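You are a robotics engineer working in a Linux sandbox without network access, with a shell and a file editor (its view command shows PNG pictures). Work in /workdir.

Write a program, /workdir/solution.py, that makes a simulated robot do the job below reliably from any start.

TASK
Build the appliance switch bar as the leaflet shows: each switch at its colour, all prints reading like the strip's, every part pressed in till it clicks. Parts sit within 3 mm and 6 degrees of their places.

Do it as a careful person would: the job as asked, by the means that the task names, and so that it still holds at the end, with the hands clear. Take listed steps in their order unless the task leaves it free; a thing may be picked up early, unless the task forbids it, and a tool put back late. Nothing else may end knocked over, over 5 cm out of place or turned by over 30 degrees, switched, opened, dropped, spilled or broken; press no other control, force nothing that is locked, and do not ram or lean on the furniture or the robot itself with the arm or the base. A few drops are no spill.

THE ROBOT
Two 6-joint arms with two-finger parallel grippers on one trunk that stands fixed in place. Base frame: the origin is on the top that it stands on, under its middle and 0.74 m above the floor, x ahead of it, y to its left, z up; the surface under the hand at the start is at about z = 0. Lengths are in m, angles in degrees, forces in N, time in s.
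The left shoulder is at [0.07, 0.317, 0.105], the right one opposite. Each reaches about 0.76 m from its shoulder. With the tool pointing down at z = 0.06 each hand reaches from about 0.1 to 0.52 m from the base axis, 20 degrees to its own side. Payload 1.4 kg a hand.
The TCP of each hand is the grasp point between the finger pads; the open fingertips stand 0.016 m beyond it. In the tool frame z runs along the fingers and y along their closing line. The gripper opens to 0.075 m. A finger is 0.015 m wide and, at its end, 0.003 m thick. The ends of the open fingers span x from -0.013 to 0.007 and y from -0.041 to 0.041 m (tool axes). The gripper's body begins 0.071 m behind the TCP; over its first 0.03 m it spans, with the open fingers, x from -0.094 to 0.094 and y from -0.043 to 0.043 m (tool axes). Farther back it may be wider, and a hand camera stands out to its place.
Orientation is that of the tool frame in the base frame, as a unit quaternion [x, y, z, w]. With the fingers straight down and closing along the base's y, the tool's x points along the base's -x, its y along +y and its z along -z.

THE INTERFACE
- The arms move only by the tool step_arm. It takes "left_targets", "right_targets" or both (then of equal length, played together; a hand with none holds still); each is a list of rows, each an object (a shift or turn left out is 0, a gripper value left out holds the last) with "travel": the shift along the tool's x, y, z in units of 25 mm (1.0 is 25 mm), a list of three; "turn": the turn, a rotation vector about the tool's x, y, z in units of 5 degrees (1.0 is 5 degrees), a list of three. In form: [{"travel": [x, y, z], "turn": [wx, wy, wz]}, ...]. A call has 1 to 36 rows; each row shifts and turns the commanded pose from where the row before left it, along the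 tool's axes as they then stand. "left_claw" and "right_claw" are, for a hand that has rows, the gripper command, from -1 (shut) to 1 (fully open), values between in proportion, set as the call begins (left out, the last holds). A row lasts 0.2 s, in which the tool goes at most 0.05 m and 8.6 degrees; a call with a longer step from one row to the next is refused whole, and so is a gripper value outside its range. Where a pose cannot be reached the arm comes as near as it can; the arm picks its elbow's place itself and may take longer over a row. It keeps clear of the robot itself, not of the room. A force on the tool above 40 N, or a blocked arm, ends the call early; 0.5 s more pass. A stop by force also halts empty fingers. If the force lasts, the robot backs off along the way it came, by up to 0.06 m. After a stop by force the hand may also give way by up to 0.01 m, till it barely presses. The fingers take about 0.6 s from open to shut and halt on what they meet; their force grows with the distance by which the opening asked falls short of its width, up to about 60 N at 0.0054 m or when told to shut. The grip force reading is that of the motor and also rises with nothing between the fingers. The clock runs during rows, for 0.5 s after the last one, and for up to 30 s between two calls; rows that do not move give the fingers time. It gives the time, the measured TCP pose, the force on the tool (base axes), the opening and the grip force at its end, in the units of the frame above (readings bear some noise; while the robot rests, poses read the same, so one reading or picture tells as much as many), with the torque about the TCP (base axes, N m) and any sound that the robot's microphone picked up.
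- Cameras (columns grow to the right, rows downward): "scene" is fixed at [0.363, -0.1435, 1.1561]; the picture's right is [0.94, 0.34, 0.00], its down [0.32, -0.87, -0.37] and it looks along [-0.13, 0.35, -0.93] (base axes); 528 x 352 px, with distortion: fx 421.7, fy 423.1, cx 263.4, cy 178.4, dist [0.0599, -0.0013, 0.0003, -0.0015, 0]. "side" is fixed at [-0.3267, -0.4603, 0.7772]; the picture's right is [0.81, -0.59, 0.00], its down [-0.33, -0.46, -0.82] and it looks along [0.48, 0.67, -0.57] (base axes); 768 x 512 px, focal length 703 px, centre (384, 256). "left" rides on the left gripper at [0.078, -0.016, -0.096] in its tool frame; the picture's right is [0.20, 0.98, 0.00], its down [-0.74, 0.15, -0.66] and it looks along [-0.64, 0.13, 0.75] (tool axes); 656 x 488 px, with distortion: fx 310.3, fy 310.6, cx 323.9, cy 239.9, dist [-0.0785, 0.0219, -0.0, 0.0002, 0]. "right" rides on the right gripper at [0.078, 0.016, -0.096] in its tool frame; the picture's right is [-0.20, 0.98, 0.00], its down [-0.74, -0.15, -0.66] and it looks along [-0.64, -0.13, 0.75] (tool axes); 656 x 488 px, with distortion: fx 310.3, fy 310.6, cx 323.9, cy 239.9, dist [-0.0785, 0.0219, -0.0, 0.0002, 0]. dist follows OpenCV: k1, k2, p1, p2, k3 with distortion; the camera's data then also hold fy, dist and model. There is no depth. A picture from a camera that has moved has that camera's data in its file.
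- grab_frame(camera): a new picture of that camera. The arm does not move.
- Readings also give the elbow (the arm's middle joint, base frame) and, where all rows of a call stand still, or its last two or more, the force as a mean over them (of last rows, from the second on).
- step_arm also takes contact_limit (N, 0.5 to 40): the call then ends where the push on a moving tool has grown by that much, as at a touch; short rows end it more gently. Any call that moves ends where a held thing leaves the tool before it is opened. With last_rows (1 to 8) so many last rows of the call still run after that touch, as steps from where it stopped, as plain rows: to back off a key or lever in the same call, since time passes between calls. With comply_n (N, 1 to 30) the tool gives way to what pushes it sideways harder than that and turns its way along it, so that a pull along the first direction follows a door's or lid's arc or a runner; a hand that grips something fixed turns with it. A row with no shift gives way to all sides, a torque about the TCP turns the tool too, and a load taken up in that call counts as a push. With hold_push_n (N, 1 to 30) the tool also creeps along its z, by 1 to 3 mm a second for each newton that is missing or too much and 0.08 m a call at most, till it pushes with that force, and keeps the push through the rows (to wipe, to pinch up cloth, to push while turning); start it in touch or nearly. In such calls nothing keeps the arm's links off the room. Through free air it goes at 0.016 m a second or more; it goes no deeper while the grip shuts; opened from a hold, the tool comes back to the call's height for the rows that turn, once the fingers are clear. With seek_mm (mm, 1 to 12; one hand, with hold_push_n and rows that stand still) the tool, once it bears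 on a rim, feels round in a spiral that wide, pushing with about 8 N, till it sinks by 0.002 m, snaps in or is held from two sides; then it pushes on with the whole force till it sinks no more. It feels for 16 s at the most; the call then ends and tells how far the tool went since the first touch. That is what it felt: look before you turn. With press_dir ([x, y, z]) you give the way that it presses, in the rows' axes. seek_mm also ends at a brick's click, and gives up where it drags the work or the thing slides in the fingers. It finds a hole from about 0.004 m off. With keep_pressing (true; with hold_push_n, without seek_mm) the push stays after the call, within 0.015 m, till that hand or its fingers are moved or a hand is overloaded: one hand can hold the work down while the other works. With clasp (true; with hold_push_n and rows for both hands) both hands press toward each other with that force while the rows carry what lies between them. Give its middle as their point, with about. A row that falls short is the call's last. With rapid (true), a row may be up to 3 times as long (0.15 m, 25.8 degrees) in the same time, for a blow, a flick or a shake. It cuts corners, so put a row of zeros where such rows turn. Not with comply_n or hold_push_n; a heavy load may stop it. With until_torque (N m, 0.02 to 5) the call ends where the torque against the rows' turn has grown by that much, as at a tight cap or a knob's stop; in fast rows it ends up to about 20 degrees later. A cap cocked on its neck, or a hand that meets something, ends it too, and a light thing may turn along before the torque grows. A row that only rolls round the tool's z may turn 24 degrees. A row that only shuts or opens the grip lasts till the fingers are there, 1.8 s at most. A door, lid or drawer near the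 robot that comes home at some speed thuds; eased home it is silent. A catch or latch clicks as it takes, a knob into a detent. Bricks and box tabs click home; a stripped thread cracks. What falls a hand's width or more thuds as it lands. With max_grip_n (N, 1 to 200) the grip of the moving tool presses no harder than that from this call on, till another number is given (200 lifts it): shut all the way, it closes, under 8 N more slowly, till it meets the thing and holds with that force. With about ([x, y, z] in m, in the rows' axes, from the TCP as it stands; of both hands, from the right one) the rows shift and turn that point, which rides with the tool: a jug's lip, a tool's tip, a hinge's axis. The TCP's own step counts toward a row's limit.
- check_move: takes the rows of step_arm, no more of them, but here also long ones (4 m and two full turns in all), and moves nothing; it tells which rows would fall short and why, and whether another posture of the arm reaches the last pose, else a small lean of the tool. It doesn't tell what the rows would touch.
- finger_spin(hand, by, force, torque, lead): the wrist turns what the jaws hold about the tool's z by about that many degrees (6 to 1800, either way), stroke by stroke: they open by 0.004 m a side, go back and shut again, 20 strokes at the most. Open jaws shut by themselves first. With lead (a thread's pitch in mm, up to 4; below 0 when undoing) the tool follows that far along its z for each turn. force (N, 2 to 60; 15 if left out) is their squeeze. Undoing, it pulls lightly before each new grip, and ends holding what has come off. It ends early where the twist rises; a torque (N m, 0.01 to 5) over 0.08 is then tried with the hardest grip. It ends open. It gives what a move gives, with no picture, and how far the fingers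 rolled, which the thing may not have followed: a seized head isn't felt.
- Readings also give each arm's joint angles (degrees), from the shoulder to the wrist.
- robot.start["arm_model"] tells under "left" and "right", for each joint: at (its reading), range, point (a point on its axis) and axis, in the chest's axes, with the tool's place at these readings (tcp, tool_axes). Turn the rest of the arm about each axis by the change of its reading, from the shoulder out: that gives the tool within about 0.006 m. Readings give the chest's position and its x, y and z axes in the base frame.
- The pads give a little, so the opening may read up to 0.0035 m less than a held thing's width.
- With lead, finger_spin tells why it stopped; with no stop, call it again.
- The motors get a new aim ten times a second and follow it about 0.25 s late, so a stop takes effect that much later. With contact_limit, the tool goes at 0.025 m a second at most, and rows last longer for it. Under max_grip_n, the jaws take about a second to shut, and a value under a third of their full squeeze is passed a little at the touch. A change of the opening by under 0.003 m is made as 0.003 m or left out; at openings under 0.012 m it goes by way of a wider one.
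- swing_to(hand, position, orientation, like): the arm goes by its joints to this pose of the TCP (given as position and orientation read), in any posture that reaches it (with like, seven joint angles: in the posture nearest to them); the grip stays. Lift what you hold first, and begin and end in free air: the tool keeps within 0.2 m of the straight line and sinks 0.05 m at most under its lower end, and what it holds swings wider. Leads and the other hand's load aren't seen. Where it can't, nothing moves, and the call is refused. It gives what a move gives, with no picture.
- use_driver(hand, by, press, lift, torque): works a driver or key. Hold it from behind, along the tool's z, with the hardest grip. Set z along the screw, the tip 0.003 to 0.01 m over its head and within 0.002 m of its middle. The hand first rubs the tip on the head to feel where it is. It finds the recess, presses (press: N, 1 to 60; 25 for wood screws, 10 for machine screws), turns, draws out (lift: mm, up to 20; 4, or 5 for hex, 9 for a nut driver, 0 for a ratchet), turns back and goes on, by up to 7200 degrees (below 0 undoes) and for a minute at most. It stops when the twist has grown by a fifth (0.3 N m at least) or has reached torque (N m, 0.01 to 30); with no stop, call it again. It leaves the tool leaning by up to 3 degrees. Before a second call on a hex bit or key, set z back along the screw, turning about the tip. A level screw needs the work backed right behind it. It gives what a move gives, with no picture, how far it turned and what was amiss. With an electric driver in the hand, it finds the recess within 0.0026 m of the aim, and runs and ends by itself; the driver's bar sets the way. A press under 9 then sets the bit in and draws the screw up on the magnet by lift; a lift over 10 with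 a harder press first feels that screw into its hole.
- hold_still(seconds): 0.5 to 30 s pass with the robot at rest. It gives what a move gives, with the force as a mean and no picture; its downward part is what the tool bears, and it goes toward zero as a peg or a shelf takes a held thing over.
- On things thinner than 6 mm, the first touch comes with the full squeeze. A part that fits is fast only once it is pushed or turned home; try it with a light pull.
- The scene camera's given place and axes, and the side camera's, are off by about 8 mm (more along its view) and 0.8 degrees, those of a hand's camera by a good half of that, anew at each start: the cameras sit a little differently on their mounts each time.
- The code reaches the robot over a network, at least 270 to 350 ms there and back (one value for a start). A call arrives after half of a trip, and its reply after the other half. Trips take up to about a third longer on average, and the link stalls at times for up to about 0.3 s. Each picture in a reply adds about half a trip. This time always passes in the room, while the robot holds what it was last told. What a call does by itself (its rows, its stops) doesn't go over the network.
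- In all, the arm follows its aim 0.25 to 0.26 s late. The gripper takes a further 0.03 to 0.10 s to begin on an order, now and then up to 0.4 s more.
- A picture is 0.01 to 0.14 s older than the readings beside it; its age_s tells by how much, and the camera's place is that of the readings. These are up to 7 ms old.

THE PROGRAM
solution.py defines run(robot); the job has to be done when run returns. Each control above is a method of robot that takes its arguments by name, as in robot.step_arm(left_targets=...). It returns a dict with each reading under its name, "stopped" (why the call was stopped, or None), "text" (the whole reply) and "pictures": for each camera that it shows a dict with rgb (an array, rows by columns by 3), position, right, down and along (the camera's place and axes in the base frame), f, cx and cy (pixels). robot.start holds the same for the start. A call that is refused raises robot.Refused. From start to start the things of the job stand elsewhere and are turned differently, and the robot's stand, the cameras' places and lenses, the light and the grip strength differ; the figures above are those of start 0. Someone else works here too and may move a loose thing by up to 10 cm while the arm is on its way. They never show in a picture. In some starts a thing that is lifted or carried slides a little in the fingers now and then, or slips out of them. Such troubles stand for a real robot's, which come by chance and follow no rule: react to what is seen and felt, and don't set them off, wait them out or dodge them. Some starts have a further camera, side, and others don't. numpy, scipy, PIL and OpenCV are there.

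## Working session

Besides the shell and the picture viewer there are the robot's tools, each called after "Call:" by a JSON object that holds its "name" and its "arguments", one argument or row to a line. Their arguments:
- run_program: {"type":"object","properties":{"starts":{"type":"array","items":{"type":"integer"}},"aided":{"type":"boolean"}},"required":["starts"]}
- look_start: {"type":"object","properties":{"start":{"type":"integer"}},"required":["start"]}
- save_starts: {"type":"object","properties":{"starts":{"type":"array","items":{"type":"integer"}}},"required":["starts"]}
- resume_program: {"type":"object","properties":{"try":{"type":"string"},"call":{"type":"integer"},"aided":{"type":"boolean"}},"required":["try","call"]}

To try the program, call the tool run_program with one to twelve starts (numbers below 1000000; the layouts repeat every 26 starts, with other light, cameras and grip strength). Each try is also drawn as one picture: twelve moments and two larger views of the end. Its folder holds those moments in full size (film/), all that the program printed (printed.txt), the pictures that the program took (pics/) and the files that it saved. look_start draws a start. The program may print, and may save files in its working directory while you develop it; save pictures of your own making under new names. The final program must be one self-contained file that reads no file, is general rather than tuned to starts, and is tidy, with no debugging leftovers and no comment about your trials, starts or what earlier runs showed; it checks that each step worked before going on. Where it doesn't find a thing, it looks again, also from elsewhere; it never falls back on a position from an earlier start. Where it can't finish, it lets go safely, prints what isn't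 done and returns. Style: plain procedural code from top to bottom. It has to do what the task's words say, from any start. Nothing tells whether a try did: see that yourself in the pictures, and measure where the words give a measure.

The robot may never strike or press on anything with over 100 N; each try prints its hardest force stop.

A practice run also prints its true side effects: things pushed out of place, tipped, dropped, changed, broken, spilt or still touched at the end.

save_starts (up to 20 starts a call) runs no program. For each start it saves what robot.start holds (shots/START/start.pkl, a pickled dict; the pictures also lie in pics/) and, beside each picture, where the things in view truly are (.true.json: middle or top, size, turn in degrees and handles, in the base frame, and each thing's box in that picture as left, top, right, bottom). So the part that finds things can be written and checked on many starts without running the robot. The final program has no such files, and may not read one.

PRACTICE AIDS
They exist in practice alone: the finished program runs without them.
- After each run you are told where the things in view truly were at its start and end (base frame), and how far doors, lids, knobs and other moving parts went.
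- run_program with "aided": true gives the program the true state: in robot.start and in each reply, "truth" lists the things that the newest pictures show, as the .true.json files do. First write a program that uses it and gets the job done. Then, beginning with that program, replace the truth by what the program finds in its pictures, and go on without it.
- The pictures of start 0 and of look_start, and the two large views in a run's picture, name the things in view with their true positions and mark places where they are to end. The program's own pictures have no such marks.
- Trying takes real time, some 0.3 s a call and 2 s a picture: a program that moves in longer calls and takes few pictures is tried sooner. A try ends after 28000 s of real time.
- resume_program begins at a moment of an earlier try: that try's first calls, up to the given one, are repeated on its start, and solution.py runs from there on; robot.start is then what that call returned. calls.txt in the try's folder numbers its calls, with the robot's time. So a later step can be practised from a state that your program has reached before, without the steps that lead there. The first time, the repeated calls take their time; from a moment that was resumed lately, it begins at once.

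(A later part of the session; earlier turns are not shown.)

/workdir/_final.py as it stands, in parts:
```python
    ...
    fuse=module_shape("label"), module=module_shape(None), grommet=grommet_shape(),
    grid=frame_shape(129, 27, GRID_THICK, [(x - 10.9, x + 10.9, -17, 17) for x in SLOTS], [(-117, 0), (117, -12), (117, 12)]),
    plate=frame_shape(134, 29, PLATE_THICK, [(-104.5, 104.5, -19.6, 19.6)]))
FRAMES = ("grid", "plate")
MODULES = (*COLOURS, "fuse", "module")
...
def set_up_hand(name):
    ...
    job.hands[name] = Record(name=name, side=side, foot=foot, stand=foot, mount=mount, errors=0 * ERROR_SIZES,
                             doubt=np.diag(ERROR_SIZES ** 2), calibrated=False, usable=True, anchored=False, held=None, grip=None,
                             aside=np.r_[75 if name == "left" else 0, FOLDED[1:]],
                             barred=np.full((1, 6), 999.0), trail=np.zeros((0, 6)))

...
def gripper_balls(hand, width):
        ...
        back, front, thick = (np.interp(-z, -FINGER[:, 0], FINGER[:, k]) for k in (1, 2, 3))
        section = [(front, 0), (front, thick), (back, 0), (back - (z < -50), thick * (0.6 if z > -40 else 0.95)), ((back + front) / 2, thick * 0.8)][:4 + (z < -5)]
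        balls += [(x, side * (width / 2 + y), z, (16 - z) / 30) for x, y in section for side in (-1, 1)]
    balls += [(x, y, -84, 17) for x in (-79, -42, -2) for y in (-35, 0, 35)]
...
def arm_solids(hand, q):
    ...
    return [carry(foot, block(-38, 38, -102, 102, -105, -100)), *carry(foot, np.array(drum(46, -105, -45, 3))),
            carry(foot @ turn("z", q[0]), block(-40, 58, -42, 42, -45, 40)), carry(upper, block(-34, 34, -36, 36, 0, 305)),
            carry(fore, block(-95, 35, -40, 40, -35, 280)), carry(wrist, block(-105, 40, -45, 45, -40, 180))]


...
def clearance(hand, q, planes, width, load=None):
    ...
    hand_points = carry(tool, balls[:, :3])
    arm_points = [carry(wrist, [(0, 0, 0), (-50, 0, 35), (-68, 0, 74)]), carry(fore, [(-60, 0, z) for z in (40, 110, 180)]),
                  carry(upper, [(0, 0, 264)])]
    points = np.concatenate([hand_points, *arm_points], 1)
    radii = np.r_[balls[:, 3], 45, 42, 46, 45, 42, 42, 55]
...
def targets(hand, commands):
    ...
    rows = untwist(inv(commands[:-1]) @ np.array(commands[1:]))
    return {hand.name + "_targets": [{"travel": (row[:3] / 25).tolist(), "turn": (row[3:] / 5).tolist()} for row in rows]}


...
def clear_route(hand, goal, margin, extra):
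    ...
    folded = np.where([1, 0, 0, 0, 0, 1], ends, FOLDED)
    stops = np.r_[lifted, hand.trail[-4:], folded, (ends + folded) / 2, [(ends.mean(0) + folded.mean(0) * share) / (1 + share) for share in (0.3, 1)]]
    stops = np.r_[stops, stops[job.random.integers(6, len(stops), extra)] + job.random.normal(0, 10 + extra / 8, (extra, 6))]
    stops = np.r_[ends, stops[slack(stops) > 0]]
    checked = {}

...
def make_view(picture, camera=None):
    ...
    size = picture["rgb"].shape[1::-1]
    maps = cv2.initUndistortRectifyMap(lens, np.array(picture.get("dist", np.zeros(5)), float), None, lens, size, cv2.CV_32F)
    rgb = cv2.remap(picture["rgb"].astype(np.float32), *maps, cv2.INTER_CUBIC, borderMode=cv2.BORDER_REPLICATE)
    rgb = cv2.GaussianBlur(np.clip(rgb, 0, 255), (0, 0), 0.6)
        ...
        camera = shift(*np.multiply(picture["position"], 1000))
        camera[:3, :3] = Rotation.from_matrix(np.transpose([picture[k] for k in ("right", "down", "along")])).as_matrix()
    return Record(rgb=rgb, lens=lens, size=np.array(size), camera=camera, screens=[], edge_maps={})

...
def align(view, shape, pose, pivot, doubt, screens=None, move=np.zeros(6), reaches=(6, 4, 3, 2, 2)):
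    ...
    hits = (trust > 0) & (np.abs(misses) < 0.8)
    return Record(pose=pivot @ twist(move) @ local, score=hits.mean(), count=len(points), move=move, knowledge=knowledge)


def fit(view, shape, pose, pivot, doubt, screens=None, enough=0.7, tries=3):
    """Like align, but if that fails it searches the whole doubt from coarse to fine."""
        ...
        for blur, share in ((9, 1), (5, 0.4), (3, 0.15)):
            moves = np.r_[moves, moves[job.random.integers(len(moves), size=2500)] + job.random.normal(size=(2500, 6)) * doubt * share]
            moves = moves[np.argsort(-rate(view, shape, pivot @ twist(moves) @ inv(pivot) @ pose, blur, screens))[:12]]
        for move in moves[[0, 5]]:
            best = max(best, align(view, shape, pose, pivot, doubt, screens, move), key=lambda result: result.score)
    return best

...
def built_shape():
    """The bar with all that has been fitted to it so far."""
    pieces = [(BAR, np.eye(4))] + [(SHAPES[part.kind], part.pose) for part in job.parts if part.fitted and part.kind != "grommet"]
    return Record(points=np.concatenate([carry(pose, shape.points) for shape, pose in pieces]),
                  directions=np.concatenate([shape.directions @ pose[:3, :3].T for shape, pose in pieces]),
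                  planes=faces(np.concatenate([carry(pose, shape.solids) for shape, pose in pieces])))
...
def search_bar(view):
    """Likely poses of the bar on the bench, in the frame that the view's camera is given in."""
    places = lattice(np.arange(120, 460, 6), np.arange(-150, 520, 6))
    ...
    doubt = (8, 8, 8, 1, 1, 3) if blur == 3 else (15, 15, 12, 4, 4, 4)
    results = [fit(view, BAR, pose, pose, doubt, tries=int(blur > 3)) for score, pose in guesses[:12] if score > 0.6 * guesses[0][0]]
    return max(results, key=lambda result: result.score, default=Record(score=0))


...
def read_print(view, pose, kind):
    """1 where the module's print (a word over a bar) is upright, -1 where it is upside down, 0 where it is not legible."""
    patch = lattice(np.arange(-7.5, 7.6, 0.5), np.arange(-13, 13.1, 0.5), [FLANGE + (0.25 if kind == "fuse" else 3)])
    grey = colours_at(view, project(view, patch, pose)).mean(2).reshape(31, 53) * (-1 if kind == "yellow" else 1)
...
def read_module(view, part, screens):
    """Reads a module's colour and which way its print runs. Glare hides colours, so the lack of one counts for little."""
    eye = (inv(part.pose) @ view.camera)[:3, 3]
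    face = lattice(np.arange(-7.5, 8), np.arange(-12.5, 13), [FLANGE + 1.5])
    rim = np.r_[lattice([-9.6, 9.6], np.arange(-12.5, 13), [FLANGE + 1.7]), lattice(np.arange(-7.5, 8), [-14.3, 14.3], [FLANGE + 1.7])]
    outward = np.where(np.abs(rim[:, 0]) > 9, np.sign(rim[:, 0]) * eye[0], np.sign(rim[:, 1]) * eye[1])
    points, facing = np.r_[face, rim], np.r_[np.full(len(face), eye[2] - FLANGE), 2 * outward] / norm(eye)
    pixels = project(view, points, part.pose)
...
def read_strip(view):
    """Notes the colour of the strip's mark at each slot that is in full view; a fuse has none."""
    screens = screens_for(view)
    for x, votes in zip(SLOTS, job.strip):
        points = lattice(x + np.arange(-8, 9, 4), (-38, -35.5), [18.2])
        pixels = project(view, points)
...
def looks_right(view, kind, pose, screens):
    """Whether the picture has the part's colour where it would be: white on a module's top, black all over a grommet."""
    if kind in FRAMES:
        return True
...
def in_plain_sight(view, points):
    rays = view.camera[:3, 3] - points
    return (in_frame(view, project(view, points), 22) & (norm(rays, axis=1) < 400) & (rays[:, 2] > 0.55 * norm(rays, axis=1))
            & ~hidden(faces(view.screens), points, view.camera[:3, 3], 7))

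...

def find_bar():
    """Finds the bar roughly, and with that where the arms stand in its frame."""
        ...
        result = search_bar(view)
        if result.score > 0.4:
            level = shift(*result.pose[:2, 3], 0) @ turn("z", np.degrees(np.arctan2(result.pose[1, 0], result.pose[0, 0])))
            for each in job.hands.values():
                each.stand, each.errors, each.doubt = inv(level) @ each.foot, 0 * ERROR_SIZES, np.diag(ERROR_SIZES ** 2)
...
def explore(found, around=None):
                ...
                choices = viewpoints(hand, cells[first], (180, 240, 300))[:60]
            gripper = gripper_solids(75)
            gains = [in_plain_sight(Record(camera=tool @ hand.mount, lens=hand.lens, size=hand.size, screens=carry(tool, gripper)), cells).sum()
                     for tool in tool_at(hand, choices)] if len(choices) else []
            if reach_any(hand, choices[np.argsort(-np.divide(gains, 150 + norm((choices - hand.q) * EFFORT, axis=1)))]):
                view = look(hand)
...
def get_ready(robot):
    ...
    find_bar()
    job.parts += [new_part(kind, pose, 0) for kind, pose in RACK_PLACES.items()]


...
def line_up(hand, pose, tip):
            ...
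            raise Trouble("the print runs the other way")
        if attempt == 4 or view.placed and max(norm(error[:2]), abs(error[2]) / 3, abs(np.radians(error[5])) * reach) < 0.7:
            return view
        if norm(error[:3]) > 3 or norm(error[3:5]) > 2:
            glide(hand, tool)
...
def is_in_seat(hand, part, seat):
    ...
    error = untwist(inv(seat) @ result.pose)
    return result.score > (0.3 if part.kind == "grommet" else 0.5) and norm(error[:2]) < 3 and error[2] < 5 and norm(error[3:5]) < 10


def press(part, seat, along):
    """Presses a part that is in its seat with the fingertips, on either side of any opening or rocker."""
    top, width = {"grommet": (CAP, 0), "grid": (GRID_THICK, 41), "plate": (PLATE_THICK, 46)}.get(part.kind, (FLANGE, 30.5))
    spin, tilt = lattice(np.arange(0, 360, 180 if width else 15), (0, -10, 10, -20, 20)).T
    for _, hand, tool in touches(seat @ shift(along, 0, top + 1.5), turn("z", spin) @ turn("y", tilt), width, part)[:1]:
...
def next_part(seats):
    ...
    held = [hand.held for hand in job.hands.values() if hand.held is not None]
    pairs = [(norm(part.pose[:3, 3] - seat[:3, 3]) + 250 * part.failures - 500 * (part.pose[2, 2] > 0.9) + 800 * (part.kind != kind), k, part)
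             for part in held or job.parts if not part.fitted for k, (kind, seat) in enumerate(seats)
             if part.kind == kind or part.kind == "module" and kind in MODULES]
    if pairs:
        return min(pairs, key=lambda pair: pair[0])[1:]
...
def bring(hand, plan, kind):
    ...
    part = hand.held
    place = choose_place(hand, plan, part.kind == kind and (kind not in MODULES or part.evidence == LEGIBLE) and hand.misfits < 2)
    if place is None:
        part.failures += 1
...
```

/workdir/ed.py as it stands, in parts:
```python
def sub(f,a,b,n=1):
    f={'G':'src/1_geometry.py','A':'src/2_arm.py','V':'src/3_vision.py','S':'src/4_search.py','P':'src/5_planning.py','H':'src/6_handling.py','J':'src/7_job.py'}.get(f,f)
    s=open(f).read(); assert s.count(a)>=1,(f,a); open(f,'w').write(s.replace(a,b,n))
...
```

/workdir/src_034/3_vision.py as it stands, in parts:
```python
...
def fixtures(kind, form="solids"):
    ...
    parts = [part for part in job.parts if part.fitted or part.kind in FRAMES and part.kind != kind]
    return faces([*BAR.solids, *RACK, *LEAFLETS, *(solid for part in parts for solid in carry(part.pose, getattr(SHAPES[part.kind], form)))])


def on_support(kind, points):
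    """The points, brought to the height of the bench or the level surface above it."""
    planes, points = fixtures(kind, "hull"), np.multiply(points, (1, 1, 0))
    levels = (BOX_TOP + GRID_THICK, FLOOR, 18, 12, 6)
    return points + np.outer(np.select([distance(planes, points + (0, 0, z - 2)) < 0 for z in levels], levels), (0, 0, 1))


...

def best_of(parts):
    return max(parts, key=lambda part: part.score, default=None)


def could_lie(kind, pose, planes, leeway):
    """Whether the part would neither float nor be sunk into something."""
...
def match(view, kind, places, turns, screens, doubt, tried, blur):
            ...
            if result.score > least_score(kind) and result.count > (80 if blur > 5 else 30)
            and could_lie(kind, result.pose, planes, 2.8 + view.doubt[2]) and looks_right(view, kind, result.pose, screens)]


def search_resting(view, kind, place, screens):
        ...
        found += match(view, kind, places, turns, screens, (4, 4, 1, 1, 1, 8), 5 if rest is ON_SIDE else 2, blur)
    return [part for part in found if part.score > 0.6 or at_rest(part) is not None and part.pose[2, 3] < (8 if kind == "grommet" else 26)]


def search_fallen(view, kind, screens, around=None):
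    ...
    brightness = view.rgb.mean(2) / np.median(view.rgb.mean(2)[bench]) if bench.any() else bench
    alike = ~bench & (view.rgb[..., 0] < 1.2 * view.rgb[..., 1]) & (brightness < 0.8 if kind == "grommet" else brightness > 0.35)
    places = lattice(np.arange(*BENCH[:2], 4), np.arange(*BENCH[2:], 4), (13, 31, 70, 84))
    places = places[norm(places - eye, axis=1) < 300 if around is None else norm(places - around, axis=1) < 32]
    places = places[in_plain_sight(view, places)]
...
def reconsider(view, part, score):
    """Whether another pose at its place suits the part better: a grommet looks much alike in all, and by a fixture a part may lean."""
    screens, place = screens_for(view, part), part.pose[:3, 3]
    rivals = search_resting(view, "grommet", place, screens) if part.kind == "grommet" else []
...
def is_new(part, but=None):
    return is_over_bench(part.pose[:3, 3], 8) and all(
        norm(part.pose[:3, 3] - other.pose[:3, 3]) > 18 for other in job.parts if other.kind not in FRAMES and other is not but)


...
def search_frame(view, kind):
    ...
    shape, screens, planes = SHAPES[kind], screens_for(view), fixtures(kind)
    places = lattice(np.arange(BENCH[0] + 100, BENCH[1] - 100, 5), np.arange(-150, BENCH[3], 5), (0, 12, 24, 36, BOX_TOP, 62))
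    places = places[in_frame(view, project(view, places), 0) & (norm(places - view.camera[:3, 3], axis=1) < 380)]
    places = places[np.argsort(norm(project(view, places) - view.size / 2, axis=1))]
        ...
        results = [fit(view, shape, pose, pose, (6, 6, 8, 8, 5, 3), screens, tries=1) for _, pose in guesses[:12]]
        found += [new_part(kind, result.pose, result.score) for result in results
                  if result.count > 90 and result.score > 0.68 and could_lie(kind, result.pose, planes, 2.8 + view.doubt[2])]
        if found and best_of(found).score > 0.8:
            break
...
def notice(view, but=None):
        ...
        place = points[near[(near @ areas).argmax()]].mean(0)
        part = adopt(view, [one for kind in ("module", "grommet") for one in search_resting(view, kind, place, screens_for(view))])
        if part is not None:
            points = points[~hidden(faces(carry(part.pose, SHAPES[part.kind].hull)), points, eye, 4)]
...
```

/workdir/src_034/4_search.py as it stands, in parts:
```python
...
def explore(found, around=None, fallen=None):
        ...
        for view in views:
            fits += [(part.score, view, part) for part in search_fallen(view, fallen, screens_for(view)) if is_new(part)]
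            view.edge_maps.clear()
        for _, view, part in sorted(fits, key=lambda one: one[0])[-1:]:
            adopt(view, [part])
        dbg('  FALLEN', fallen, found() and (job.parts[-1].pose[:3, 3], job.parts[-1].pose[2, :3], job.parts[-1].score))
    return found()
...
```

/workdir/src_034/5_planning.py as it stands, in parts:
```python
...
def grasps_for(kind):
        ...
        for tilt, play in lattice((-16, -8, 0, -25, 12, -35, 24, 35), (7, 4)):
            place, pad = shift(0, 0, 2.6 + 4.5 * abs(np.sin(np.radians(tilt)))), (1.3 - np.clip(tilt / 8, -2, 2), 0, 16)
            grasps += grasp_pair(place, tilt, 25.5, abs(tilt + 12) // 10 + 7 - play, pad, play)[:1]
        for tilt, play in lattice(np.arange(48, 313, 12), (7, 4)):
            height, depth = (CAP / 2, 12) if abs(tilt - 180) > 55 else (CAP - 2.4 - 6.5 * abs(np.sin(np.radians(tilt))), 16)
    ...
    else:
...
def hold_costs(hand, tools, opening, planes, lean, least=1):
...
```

```bash
cd /workdir; cp -r src src_036; cat > e7.py <<'E'
from ed import *
sub('G','''    grid=frame_shape(129, 27, GRID_THICK, [(x - 10.9, x + 10.9, -17, 17) for x in SLOTS], [(-117, 0), (117, -12), (117, 12)]),
''','''    grid=frame_shape(129, 27, GRID_THICK, [(x - 10.9, x + 10.9, -17, 17) for x in SLOTS],
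                     [(-117, 0), (117, -12), (117, 12)]),
''')
sub('A','''                             doubt=np.diag(ERROR_SIZES ** 2), calibrated=False, usable=True, anchored=False, held=None, grip=None,
                             aside=np.r_[75 if name == "left" else 0, FOLDED[1:]],
''','''                             doubt=np.diag(ERROR_SIZES ** 2), calibrated=False, usable=True, anchored=False,
                             held=None, grip=None, aside=np.r_[75 if name == "left" else 0, FOLDED[1:]],
''')
sub('A','''        section = [(front, 0), (front, thick), (back, 0), (back - (z < -50), thick * (0.6 if z > -40 else 0.95)), ((back + front) / 2, thick * 0.8)][:4 + (z < -5)]
''','''        section = [(front, 0), (front, thick), (back, 0), (back - (z < -50), thick * (0.6 if z > -40 else 0.95))]
        if z < -5:
            section.append(((back + front) / 2, thick * 0.8))
''')
sub('A','''            carry(foot @ turn("z", q[0]), block(-40, 58, -42, 42, -45, 40)), carry(upper, block(-34, 34, -36, 36, 0, 305)),
''','''            carry(foot @ turn("z", q[0]), block(-40, 58, -42, 42, -45, 40)),
            carry(upper, block(-34, 34, -36, 36, 0, 305)),
''')
sub('A','''    arm_points = [carry(wrist, [(0, 0, 0), (-50, 0, 35), (-68, 0, 74)]), carry(fore, [(-60, 0, z) for z in (40, 110, 180)]),
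                  carry(upper, [(0, 0, 264)])]
''','''    arm_points = [carry(wrist, [(0, 0, 0), (-50, 0, 35), (-68, 0, 74)]),
                  carry(fore, [(-60, 0, z) for z in (40, 110, 180)]), carry(upper, [(0, 0, 264)])]
''')
sub('A','''    return {hand.name + "_targets": [{"travel": (row[:3] / 25).tolist(), "turn": (row[3:] / 5).tolist()} for row in rows]}
''','''    rows = [{"travel": (row[:3] / 25).tolist(), "turn": (row[3:] / 5).tolist()} for row in rows]
    return {hand.name + "_targets": rows}
''')
sub('A','''    stops = np.r_[lifted, hand.trail[-4:], folded, (ends + folded) / 2, [(ends.mean(0) + folded.mean(0) * share) / (1 + share) for share in (0.3, 1)]]
    stops = np.r_[stops, stops[job.random.integers(6, len(stops), extra)] + job.random.normal(0, 10 + extra / 8, (extra, 6))]
    stops = np.r_[ends, stops[slack(stops) > 0]]
''','''    midway = [(ends.mean(0) + folded.mean(0) * share) / (1 + share) for share in (0.3, 1)]
    stops = np.r_[lifted, hand.trail[-4:], folded, (ends + folded) / 2, midway]
    strewn = stops[job.random.integers(6, len(stops), extra)] + job.random.normal(0, 10 + extra / 8, (extra, 6))
    stops = np.r_[stops, strewn]
    stops = np.r_[ends, stops[slack(stops) > 0]]
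''')
sub('V','''    maps = cv2.initUndistortRectifyMap(lens, np.array(picture.get("dist", np.zeros(5)), float), None, lens, size, cv2.CV_32F)
''','''    distortion = np.array(picture.get("dist", np.zeros(5)), float)
    maps = cv2.initUndistortRectifyMap(lens, distortion, None, lens, size, cv2.CV_32F)
''')
sub('V','''        camera[:3, :3] = Rotation.from_matrix(np.transpose([picture[k] for k in ("right", "down", "along")])).as_matrix()
''','''        axes = np.transpose([picture[k] for k in ("right", "down", "along")])
        camera[:3, :3] = Rotation.from_matrix(axes).as_matrix()
''')
sub('V','''    return Record(pose=pivot @ twist(move) @ local, score=hits.mean(), count=len(points), move=move, knowledge=knowledge)
''','''    return Record(pose=pivot @ twist(move) @ local, score=hits.mean(), count=len(points), knowledge=knowledge)
''')
sub('V','''            moves = np.r_[moves, moves[job.random.integers(len(moves), size=2500)] + job.random.normal(size=(2500, 6)) * doubt * share]
            moves = moves[np.argsort(-rate(view, shape, pivot @ twist(moves) @ inv(pivot) @ pose, blur, screens))[:12]]
        for move in moves[[0, 5]]:
            best = max(best, align(view, shape, pose, pivot, doubt, screens, move), key=lambda result: result.score)
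''','''            parents = moves[job.random.integers(len(moves), size=2500)]
            moves = np.r_[moves, parents + job.random.normal(size=parents.shape) * doubt * share]
            moves = moves[np.argsort(-rate(view, shape, pivot @ twist(moves) @ inv(pivot) @ pose, blur, screens))[:12]]
        best = best_of([best] + [align(view, shape, pose, pivot, doubt, screens, move) for move in moves[[0, 5]]])
''')
sub('V','''def best_of(parts):
    return max(parts, key=lambda part: part.score, default=None)


''','')
sub('V','''def fit(view, shape, pose, pivot,''','''def best_of(fits):
    return max(fits, key=lambda one: one.score, default=None)


def fit(view, shape, pose, pivot,''')
sub('V','''    pieces = [(BAR, np.eye(4))] + [(SHAPES[part.kind], part.pose) for part in job.parts if part.fitted and part.kind != "grommet"]
''','''    pieces = [(BAR, np.eye(4))]
    pieces += [(SHAPES[part.kind], part.pose) for part in job.parts if part.fitted and part.kind != "grommet"]
''')
sub('V','''    results = [fit(view, BAR, pose, pose, doubt, tries=int(blur > 3)) for score, pose in guesses[:12] if score > 0.6 * guesses[0][0]]
    return max(results, key=lambda result: result.score, default=Record(score=0))
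''','''    return best_of(fit(view, BAR, pose, pose, doubt, tries=int(blur > 3))
                   for score, pose in guesses[:12] if score > 0.6 * guesses[0][0])
''')
sub('V','"""Likely poses of the bar on the bench, in the frame that the view\'s camera is given in."""','"""The best fit of the bar on the bench, if any, in the frame that the view\'s camera is given in."""')
sub('S','''        if result.score > 0.4:
            level = shift(*result.pose[:2, 3], 0) @ turn("z", np.degrees(np.arctan2(result.pose[1, 0], result.pose[0, 0])))
''','''        if result is not None and result.score > 0.4:
            heading = np.degrees(np.arctan2(result.pose[1, 0], result.pose[0, 0]))
            level = shift(*result.pose[:2, 3], 0) @ turn("z", heading)
''')
sub('V','''    """1 where the module's print (a word over a bar) is upright, -1 where it is upside down, 0 where it is not legible."""
''','''    """1 where the module's print (a word over a bar) is upright, -1 where it is upside down, 0 where illegible."""
''')
sub('V','''    """Reads a module's colour and which way its print runs. Glare hides colours, so the lack of one counts for little."""
''','''    """Reads a module's colour and which way its print runs. Glare hides colours, so their lack counts for little."""
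''')
sub('V','''    rim = np.r_[lattice([-9.6, 9.6], np.arange(-12.5, 13), [FLANGE + 1.7]), lattice(np.arange(-7.5, 8), [-14.3, 14.3], [FLANGE + 1.7])]
''','''    rim = np.r_[lattice([-9.6, 9.6], np.arange(-12.5, 13), [FLANGE + 1.7]),
                lattice(np.arange(-7.5, 8), [-14.3, 14.3], [FLANGE + 1.7])]
''')
sub('V','''    """Whether the picture has the part's colour where it would be: white on a module's top, black all over a grommet."""
''','''    """Whether the picture has the part's colour where it would be: white on a module's top, black on a grommet."""
''')
sub('V','''    return faces([*BAR.solids, *RACK, *LEAFLETS, *(solid for part in parts for solid in carry(part.pose, getattr(SHAPES[part.kind], form)))])
''','''    solids = [solid for part in parts for solid in carry(part.pose, getattr(SHAPES[part.kind], form))]
    return faces([*BAR.solids, *RACK, *LEAFLETS, *solids])
''')
sub('V','''    return points + np.outer(np.select([distance(planes, points + (0, 0, z - 2)) < 0 for z in levels], levels), (0, 0, 1))
''','''    points[:, 2] = np.select([distance(planes, points + (0, 0, z - 2)) < 0 for z in levels], levels)
    return points
''')
sub('V','planes, points = fixtures(kind, "hull"), np.multiply(points, (1, 1, 0))','planes, points = fixtures(kind, "hull"), np.multiply(points, (1.0, 1.0, 0.0))')
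sub('V','''            and could_lie(kind, result.pose, planes, 2.8 + view.doubt[2]) and looks_right(view, kind, result.pose, screens)]
''','''            and could_lie(kind, result.pose, planes, 2.8 + view.doubt[2])
            and looks_right(view, kind, result.pose, screens)]
''')
sub('V','''    return [part for part in found if part.score > 0.6 or at_rest(part) is not None and part.pose[2, 3] < (8 if kind == "grommet" else 26)]
''','''    highest = 8 if kind == "grommet" else 26
    return [part for part in found if part.score > 0.6 or at_rest(part) is not None and part.pose[2, 3] < highest]
''')
sub('V','''    alike = ~bench & (view.rgb[..., 0] < 1.2 * view.rgb[..., 1]) & (brightness < 0.8 if kind == "grommet" else brightness > 0.35)
''','''    alike = ~bench & (view.rgb[..., 0] < 1.2 * view.rgb[..., 1])
    alike &= brightness < 0.8 if kind == "grommet" else brightness > 0.35
''')
sub('V','''    """Whether another pose at its place suits the part better: a grommet looks much alike in all, and by a fixture a part may lean."""
''','''    """Whether another pose at its place suits the part better.
    A grommet looks much alike in all its poses, and next to a fixture a module may lean."""
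''')
sub('V','''    return (in_frame(view, project(view, points), 22) & (norm(rays, axis=1) < 400) & (rays[:, 2] > 0.55 * norm(rays, axis=1))
''','''    ranges = norm(rays, axis=1)
    return (in_frame(view, project(view, points), 22) & (ranges < 400) & (rays[:, 2] > 0.55 * ranges)
''')
sub('V','''    return is_over_bench(part.pose[:3, 3], 8) and all(
        norm(part.pose[:3, 3] - other.pose[:3, 3]) > 18 for other in job.parts if other.kind not in FRAMES and other is not but)
''','''    place = part.pose[:3, 3]
    others = [other for other in job.parts if other.kind not in FRAMES and other is not but]
    return is_over_bench(place, 8) and all(norm(place - other.pose[:3, 3]) > 18 for other in others)
''')
sub('V','''    places = lattice(np.arange(BENCH[0] + 100, BENCH[1] - 100, 5), np.arange(-150, BENCH[3], 5), (0, 12, 24, 36, BOX_TOP, 62))
''','''    levels = (0, 12, 24, 36, BOX_TOP, 62)
    places = lattice(np.arange(BENCH[0] + 100, BENCH[1] - 100, 5), np.arange(-150, BENCH[3], 5), levels)
''')
sub('V','''        found += [new_part(kind, result.pose, result.score) for result in results
                  if result.count > 90 and result.score > 0.68 and could_lie(kind, result.pose, planes, 2.8 + view.doubt[2])]
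''','''        found += [new_part(kind, result.pose, result.score) for result in results if result.count > 90
                  and result.score > 0.68 and could_lie(kind, result.pose, planes, 2.8 + view.doubt[2])]
''')
sub('V','''        part = adopt(view, [one for kind in ("module", "grommet") for one in search_resting(view, kind, place, screens_for(view))])
''','''        screens = screens_for(view)
        part = adopt(view, [one for kind in ("module", "grommet") for one in search_resting(view, kind, place, screens)])
''')
sub('S','''            gripper = gripper_solids(75)
            gains = [in_plain_sight(Record(camera=tool @ hand.mount, lens=hand.lens, size=hand.size, screens=carry(tool, gripper)), cells).sum()
                     for tool in tool_at(hand, choices)] if len(choices) else []
''','''            gains = [in_plain_sight(view_from(hand, q), cells).sum() for q in choices]
''')
sub('S','''def find_bar():''','''def view_from(hand, q):
    """The view that the hand's camera would have in a posture, without its picture."""
    tool = tool_at(hand, q)
    return Record(camera=tool @ hand.mount, lens=hand.lens, size=hand.size, screens=carry(tool, gripper_solids(75)))


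def find_bar():''')
sub('S','''            fits += [(part.score, view, part) for part in search_fallen(view, fallen, screens_for(view)) if is_new(part)]
            view.edge_maps.clear()
        for _, view, part in sorted(fits, key=lambda one: one[0])[-1:]:
            adopt(view, [part])
''','''            fits += [(view, part) for part in search_fallen(view, fallen, screens_for(view)) if is_new(part)]
            view.edge_maps.clear()
        if fits:
            view, part = max(fits, key=lambda pair: pair[1].score)
            adopt(view, [part])
''')
sub('S','''    job.parts += [new_part(kind, pose, 0) for kind, pose in RACK_PLACES.items()]
''','''    # The frames are looked for on the rack first. Like every part, they are taken only where they are then seen.
    job.parts += [new_part(kind, pose, 0) for kind, pose in RACK_PLACES.items()]
''')
sub('P','''            place, pad = shift(0, 0, 2.6 + 4.5 * abs(np.sin(np.radians(tilt)))), (1.3 - np.clip(tilt / 8, -2, 2), 0, 16)
''','''            place = shift(0, 0, 2.6 + 4.5 * abs(np.sin(np.radians(tilt))))
            pad = (1.3 - np.clip(tilt / 8, -2, 2), 0, 16)
''') if '(1.3 - np.clip(tilt / 8, -2, 2), 0, 16)' in open('src/5_planning.py').read() else None
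sub('P','''            height, depth = (CAP / 2, 12) if abs(tilt - 180) > 55 else (CAP - 2.4 - 6.5 * abs(np.sin(np.radians(tilt))), 16)
''','''            from_below = CAP - 2.4 - 6.5 * abs(np.sin(np.radians(tilt)))
            height, depth = (CAP / 2, 12) if abs(tilt - 180) > 55 else (from_below, 16)
''')
sub('P','''            grasps += grasp_pair(shift(x, side * (width / 2 - 4.8), 4.5), tilt, 9.6, 12 + abs(x) // 20, (-1.5, 0, 13.5), 6)
''','''            rail = shift(x, side * (width / 2 - 4.8), 4.5)
            grasps += grasp_pair(rail, tilt, 9.6, 12 + abs(x) // 20, (-1.5, 0, 13.5), 6)
''')
sub('P','''        strain = np.abs(q[:, 4]) / 60 + np.maximum(q[:, 2] - 128, 0) / 4 + np.maximum(opening * np.abs(tools[left, 2, 1]) - 6, 0)
''','''        askew = np.maximum(opening * np.abs(tools[left, 2, 1]) - 6, 0)
        strain = np.abs(q[:, 4]) / 60 + np.maximum(q[:, 2] - 128, 0) / 4 + askew
''')
sub('P','''        others = [other.pose[:3, 3] for other in job.parts if other.kind in FRAMES and not other.fitted and other is not part]
        return places[[all(norm(place[:3, 3] - other) > 280 for other in others) for place in places]]
''','''        others = [other for other in job.parts if other.kind in FRAMES and not other.fitted and other is not part]
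        return places[[all(norm((place - other.pose)[:3, 3]) > 280 for other in others) for place in places]]
''')
sub('P','''    merit = 2.5 * np.minimum(room, 90) + 60 * is_over_bench(spots, 130) - 0.6 * norm(spots - seat[:3, 3], axis=1) - 0.4 * norm(spots - part.pose[:3, 3], axis=1)
''','''    detour = 0.6 * norm(spots - seat[:3, 3], axis=1) + 0.4 * norm(spots - part.pose[:3, 3], axis=1)
    merit = 2.5 * np.minimum(room, 90) + 60 * is_over_bench(spots, 130) - detour
''')
cut('P','''    standing, tipped, on_edge, upside_down = GROMMET_RESTS''','''    turned = np.concatenate''','')
sub('P','for rest in rests])\n    return np.concatenate([shift(x, y, 0)','for rest in ways_to_set_down(part)])\n    return np.concatenate([shift(x, y, 0)')
sub('P','''def resting_places(part, seat):''','''def ways_to_set_down(part):
    """Upright, and the ways of resting that lead there from how the module or grommet lies now."""
    if part.kind in MODULES:
        rests = [rest @ turn("z", angle) for rest in MODULE_RESTS for angle in (0, 180)]
        now = max(rests, key=lambda rest: rest[2, :3] @ part.pose[2, :3])
        return [UPRIGHT] if now[2, 2] > 0.9 else [UPRIGHT, now] if now[2, 2] > -0.9 else [UPRIGHT, now, ON_SIDE]
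    standing, tipped, on_edge, upside_down = GROMMET_RESTS
    halfway = (tipped, raised(on_edge @ turn("y", 5), 2.7)) if part.pose[2, 2] < 0.5 else ()
    rests = [standing] + [rest @ turn("z", angle) for rest in halfway for angle in (0, 180)]
    return rests + [upside_down] if part.pose[2, 2] < -0.5 else rests


def resting_places(part, seat):''')
sub('P','''    costs = np.array([placing_costs(hand, plan, grasp, plan.planes[hand.name]) + grasp.cost / 2 for hand in job.hands.values()
                      for grasp in grasps_for(part.kind) if grasp.cost <= 4 * (part.failures + (part.kind == "grommet" and part.pose[2, 2] < 0.9))])
''','''    dearest = 4 * (part.failures + (part.kind == "grommet" and part.pose[2, 2] < 0.9))
    costs = np.array([placing_costs(hand, plan, grasp, plan.planes[hand.name]) + grasp.cost / 2
                      for hand in job.hands.values() for grasp in grasps_for(part.kind) if grasp.cost <= dearest])
''')
sub('P','''        costs = hold_costs(hand, tools, width, faces(surroundings(hand, None if moves else but)), 56) + 30 * (1 + tools[:, 2, 2])
''','''        planes = faces(surroundings(hand, None if moves else but))
        costs = hold_costs(hand, tools, width, planes, 56) + 30 * (1 + tools[:, 2, 2])
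''')
sub('P','''                    for hand in job.hands.values() for grasp in grasps_for(part.kind)], 0).reshape(len(headings), -1).min(1)
''','''                    for hand in job.hands.values() for grasp in grasps_for(part.kind)], 0)
    costs = costs.reshape(len(headings), -1).min(1)
''')
sub('H','''        if attempt == 4 or view.placed and max(norm(error[:2]), abs(error[2]) / 3, abs(np.radians(error[5])) * reach) < 0.7:
            return view
''','''        worst = max(norm(error[:2]), abs(error[2]) / 3, abs(np.radians(error[5])) * reach)
        if attempt == 4 or view.placed and worst < 0.7:
            return
''')
sub('H','''    return result.score > (0.3 if part.kind == "grommet" else 0.5) and norm(error[:2]) < 3 and error[2] < 5 and norm(error[3:5]) < 10
''','''    seen = result.score > (0.3 if part.kind == "grommet" else 0.5)
    return seen and norm(error[:2]) < 3 and error[2] < 5 and norm(error[3:5]) < 10
''')
sub('H','''    top, width = {"grommet": (CAP, 0), "grid": (GRID_THICK, 41), "plate": (PLATE_THICK, 46)}.get(part.kind, (FLANGE, 30.5))
''','''    sizes = {"grommet": (CAP, 0), "grid": (GRID_THICK, 41), "plate": (PLATE_THICK, 46)}
    top, width = sizes.get(part.kind, (FLANGE, 30.5))
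''')
sub('J','''    pairs = [(norm(part.pose[:3, 3] - seat[:3, 3]) + 250 * part.failures - 500 * (part.pose[2, 2] > 0.9) + 800 * (part.kind != kind), k, part)
             for part in held or job.parts if not part.fitted for k, (kind, seat) in enumerate(seats)
             if part.kind == kind or part.kind == "module" and kind in MODULES]
''','''    pairs = []
    for part in held or job.parts:
        for index, (kind, seat) in enumerate(seats):
            if not part.fitted and (part.kind == kind or part.kind == "module" and kind in MODULES):
                bother = 250 * part.failures - 500 * (part.pose[2, 2] > 0.9) + 800 * (part.kind != kind)
                pairs.append((norm((part.pose - seat)[:3, 3]) + bother, index, part))
''')
sub('J','''        return next_part(seats) is not None or kind in MODULES and sum(part.kind in MODULES for part in job.parts) >= len(SLOTS)
''','''        all_known = kind in MODULES and sum(part.kind in MODULES for part in job.parts) >= len(SLOTS)
        return all_known or next_part(seats) is not None
''')
sub('J','''    place = choose_place(hand, plan, part.kind == kind and (kind not in MODULES or part.evidence == LEGIBLE) and hand.misfits < 2)
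''','''    is_right = part.kind == kind and (kind not in MODULES or part.evidence == LEGIBLE)
    place = choose_place(hand, plan, is_right and hand.misfits < 2)
''')
E
python e7.py; grep -n "\.move\b" src/*; for f in src/[1-9]*; do awk -v f=$f 'length>120 && !/dbg\(/{print substr(f,5,1)":"NR": "$0}' $f; done; python fin.py _final.py; python -m pyflakes _final.py 2>&1 | head
```

```text
3:527:         part = adopt(view, [one for kind in ("module", "grommet") for one in search_resting(view, kind, place, screens)])
1884 lines; longest 121 over 130: 0
python3.13: No module named pyflakes
```

```bash
cd /workdir; python - <<'E'
from ed import *
sub('V','''        screens = screens_for(view)
        part = adopt(view, [one for kind in ("module", "grommet") for one in search_resting(view, kind, place, screens)])
''','''        part = adopt(view, sum((search_resting(view, kind, place, screens_for(view)) for kind in ("module", "grommet")), []))
''')
sub('V','''        part = adopt(view, sum((search_resting(view, kind, place, screens_for(view)) for kind in ("module", "grommet")), []))
''','''        fits = [search_resting(view, kind, place, screens_for(view)) for kind in ("module", "grommet")]
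        part = adopt(view, sum(fits, []))
''')
E
python fin.py _final.py; cat > lint.py <<'E'
import ast,builtins,re,symtable
s=open('_final.py').read(); t=ast.parse(s)
top={n.name for n in t.body if isinstance(n,(ast.FunctionDef,ast.ClassDef))}|{m.id for n in t.body if isinstance(n,ast.Assign) for m in ast.walk(n) if isinstance(m,ast.Name) and isinstance(m.ctx,ast.Store)}|{a.asname or a.name for n in t.body if isinstance(n,(ast.Import,ast.ImportFrom)) for a in n.names}
loads={m.id for m in ast.walk(t) if isinstance(m,ast.Name) and isinstance(m.ctx,ast.Load)}
print('unused top',top-loads)
def walk(st):
    for y in st.get_symbols():
        if y.is_global() and y.get_name() not in top and not hasattr(builtins,y.get_name()): print('undefined',st.get_name(),y.get_name())
    for c in st.get_children(): walk(c)
walk(symtable.symtable(s,'s','exec'))
for f in t.body:
    if isinstance(f,ast.FunctionDef):
        L={m.id for m in ast.walk(f) if isinstance(m,ast.Name) and isinstance(m.ctx,ast.Load)}
        S={m.id for m in ast.walk(f) if isinstance(m,ast.Name) and isinstance(m.ctx,ast.Store)}|{a.arg for a in f.args.args}
        if S-L-{'_'}: print('unused in',f.name,S-L-{'_'})
st={m.attr for m in ast.walk(t) if isinstance(m,ast.Attribute) and isinstance(m.ctx,ast.Store)}|{k.arg for m in ast.walk(t) if isinstance(m,ast.Call) and getattr(m.func,'id','')=='Record' for k in m.keywords}
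print('attrs never read',st-{m.attr for m in ast.walk(t) if isinstance(m,ast.Attribute) and isinstance(m.ctx,ast.Load)})
E
python lint.py; ./mk.sh
```

```text
1884 lines; longest 120 over 130: 0
unused top {'run', '_'}
attrs never read set()
1947 solution.py
```

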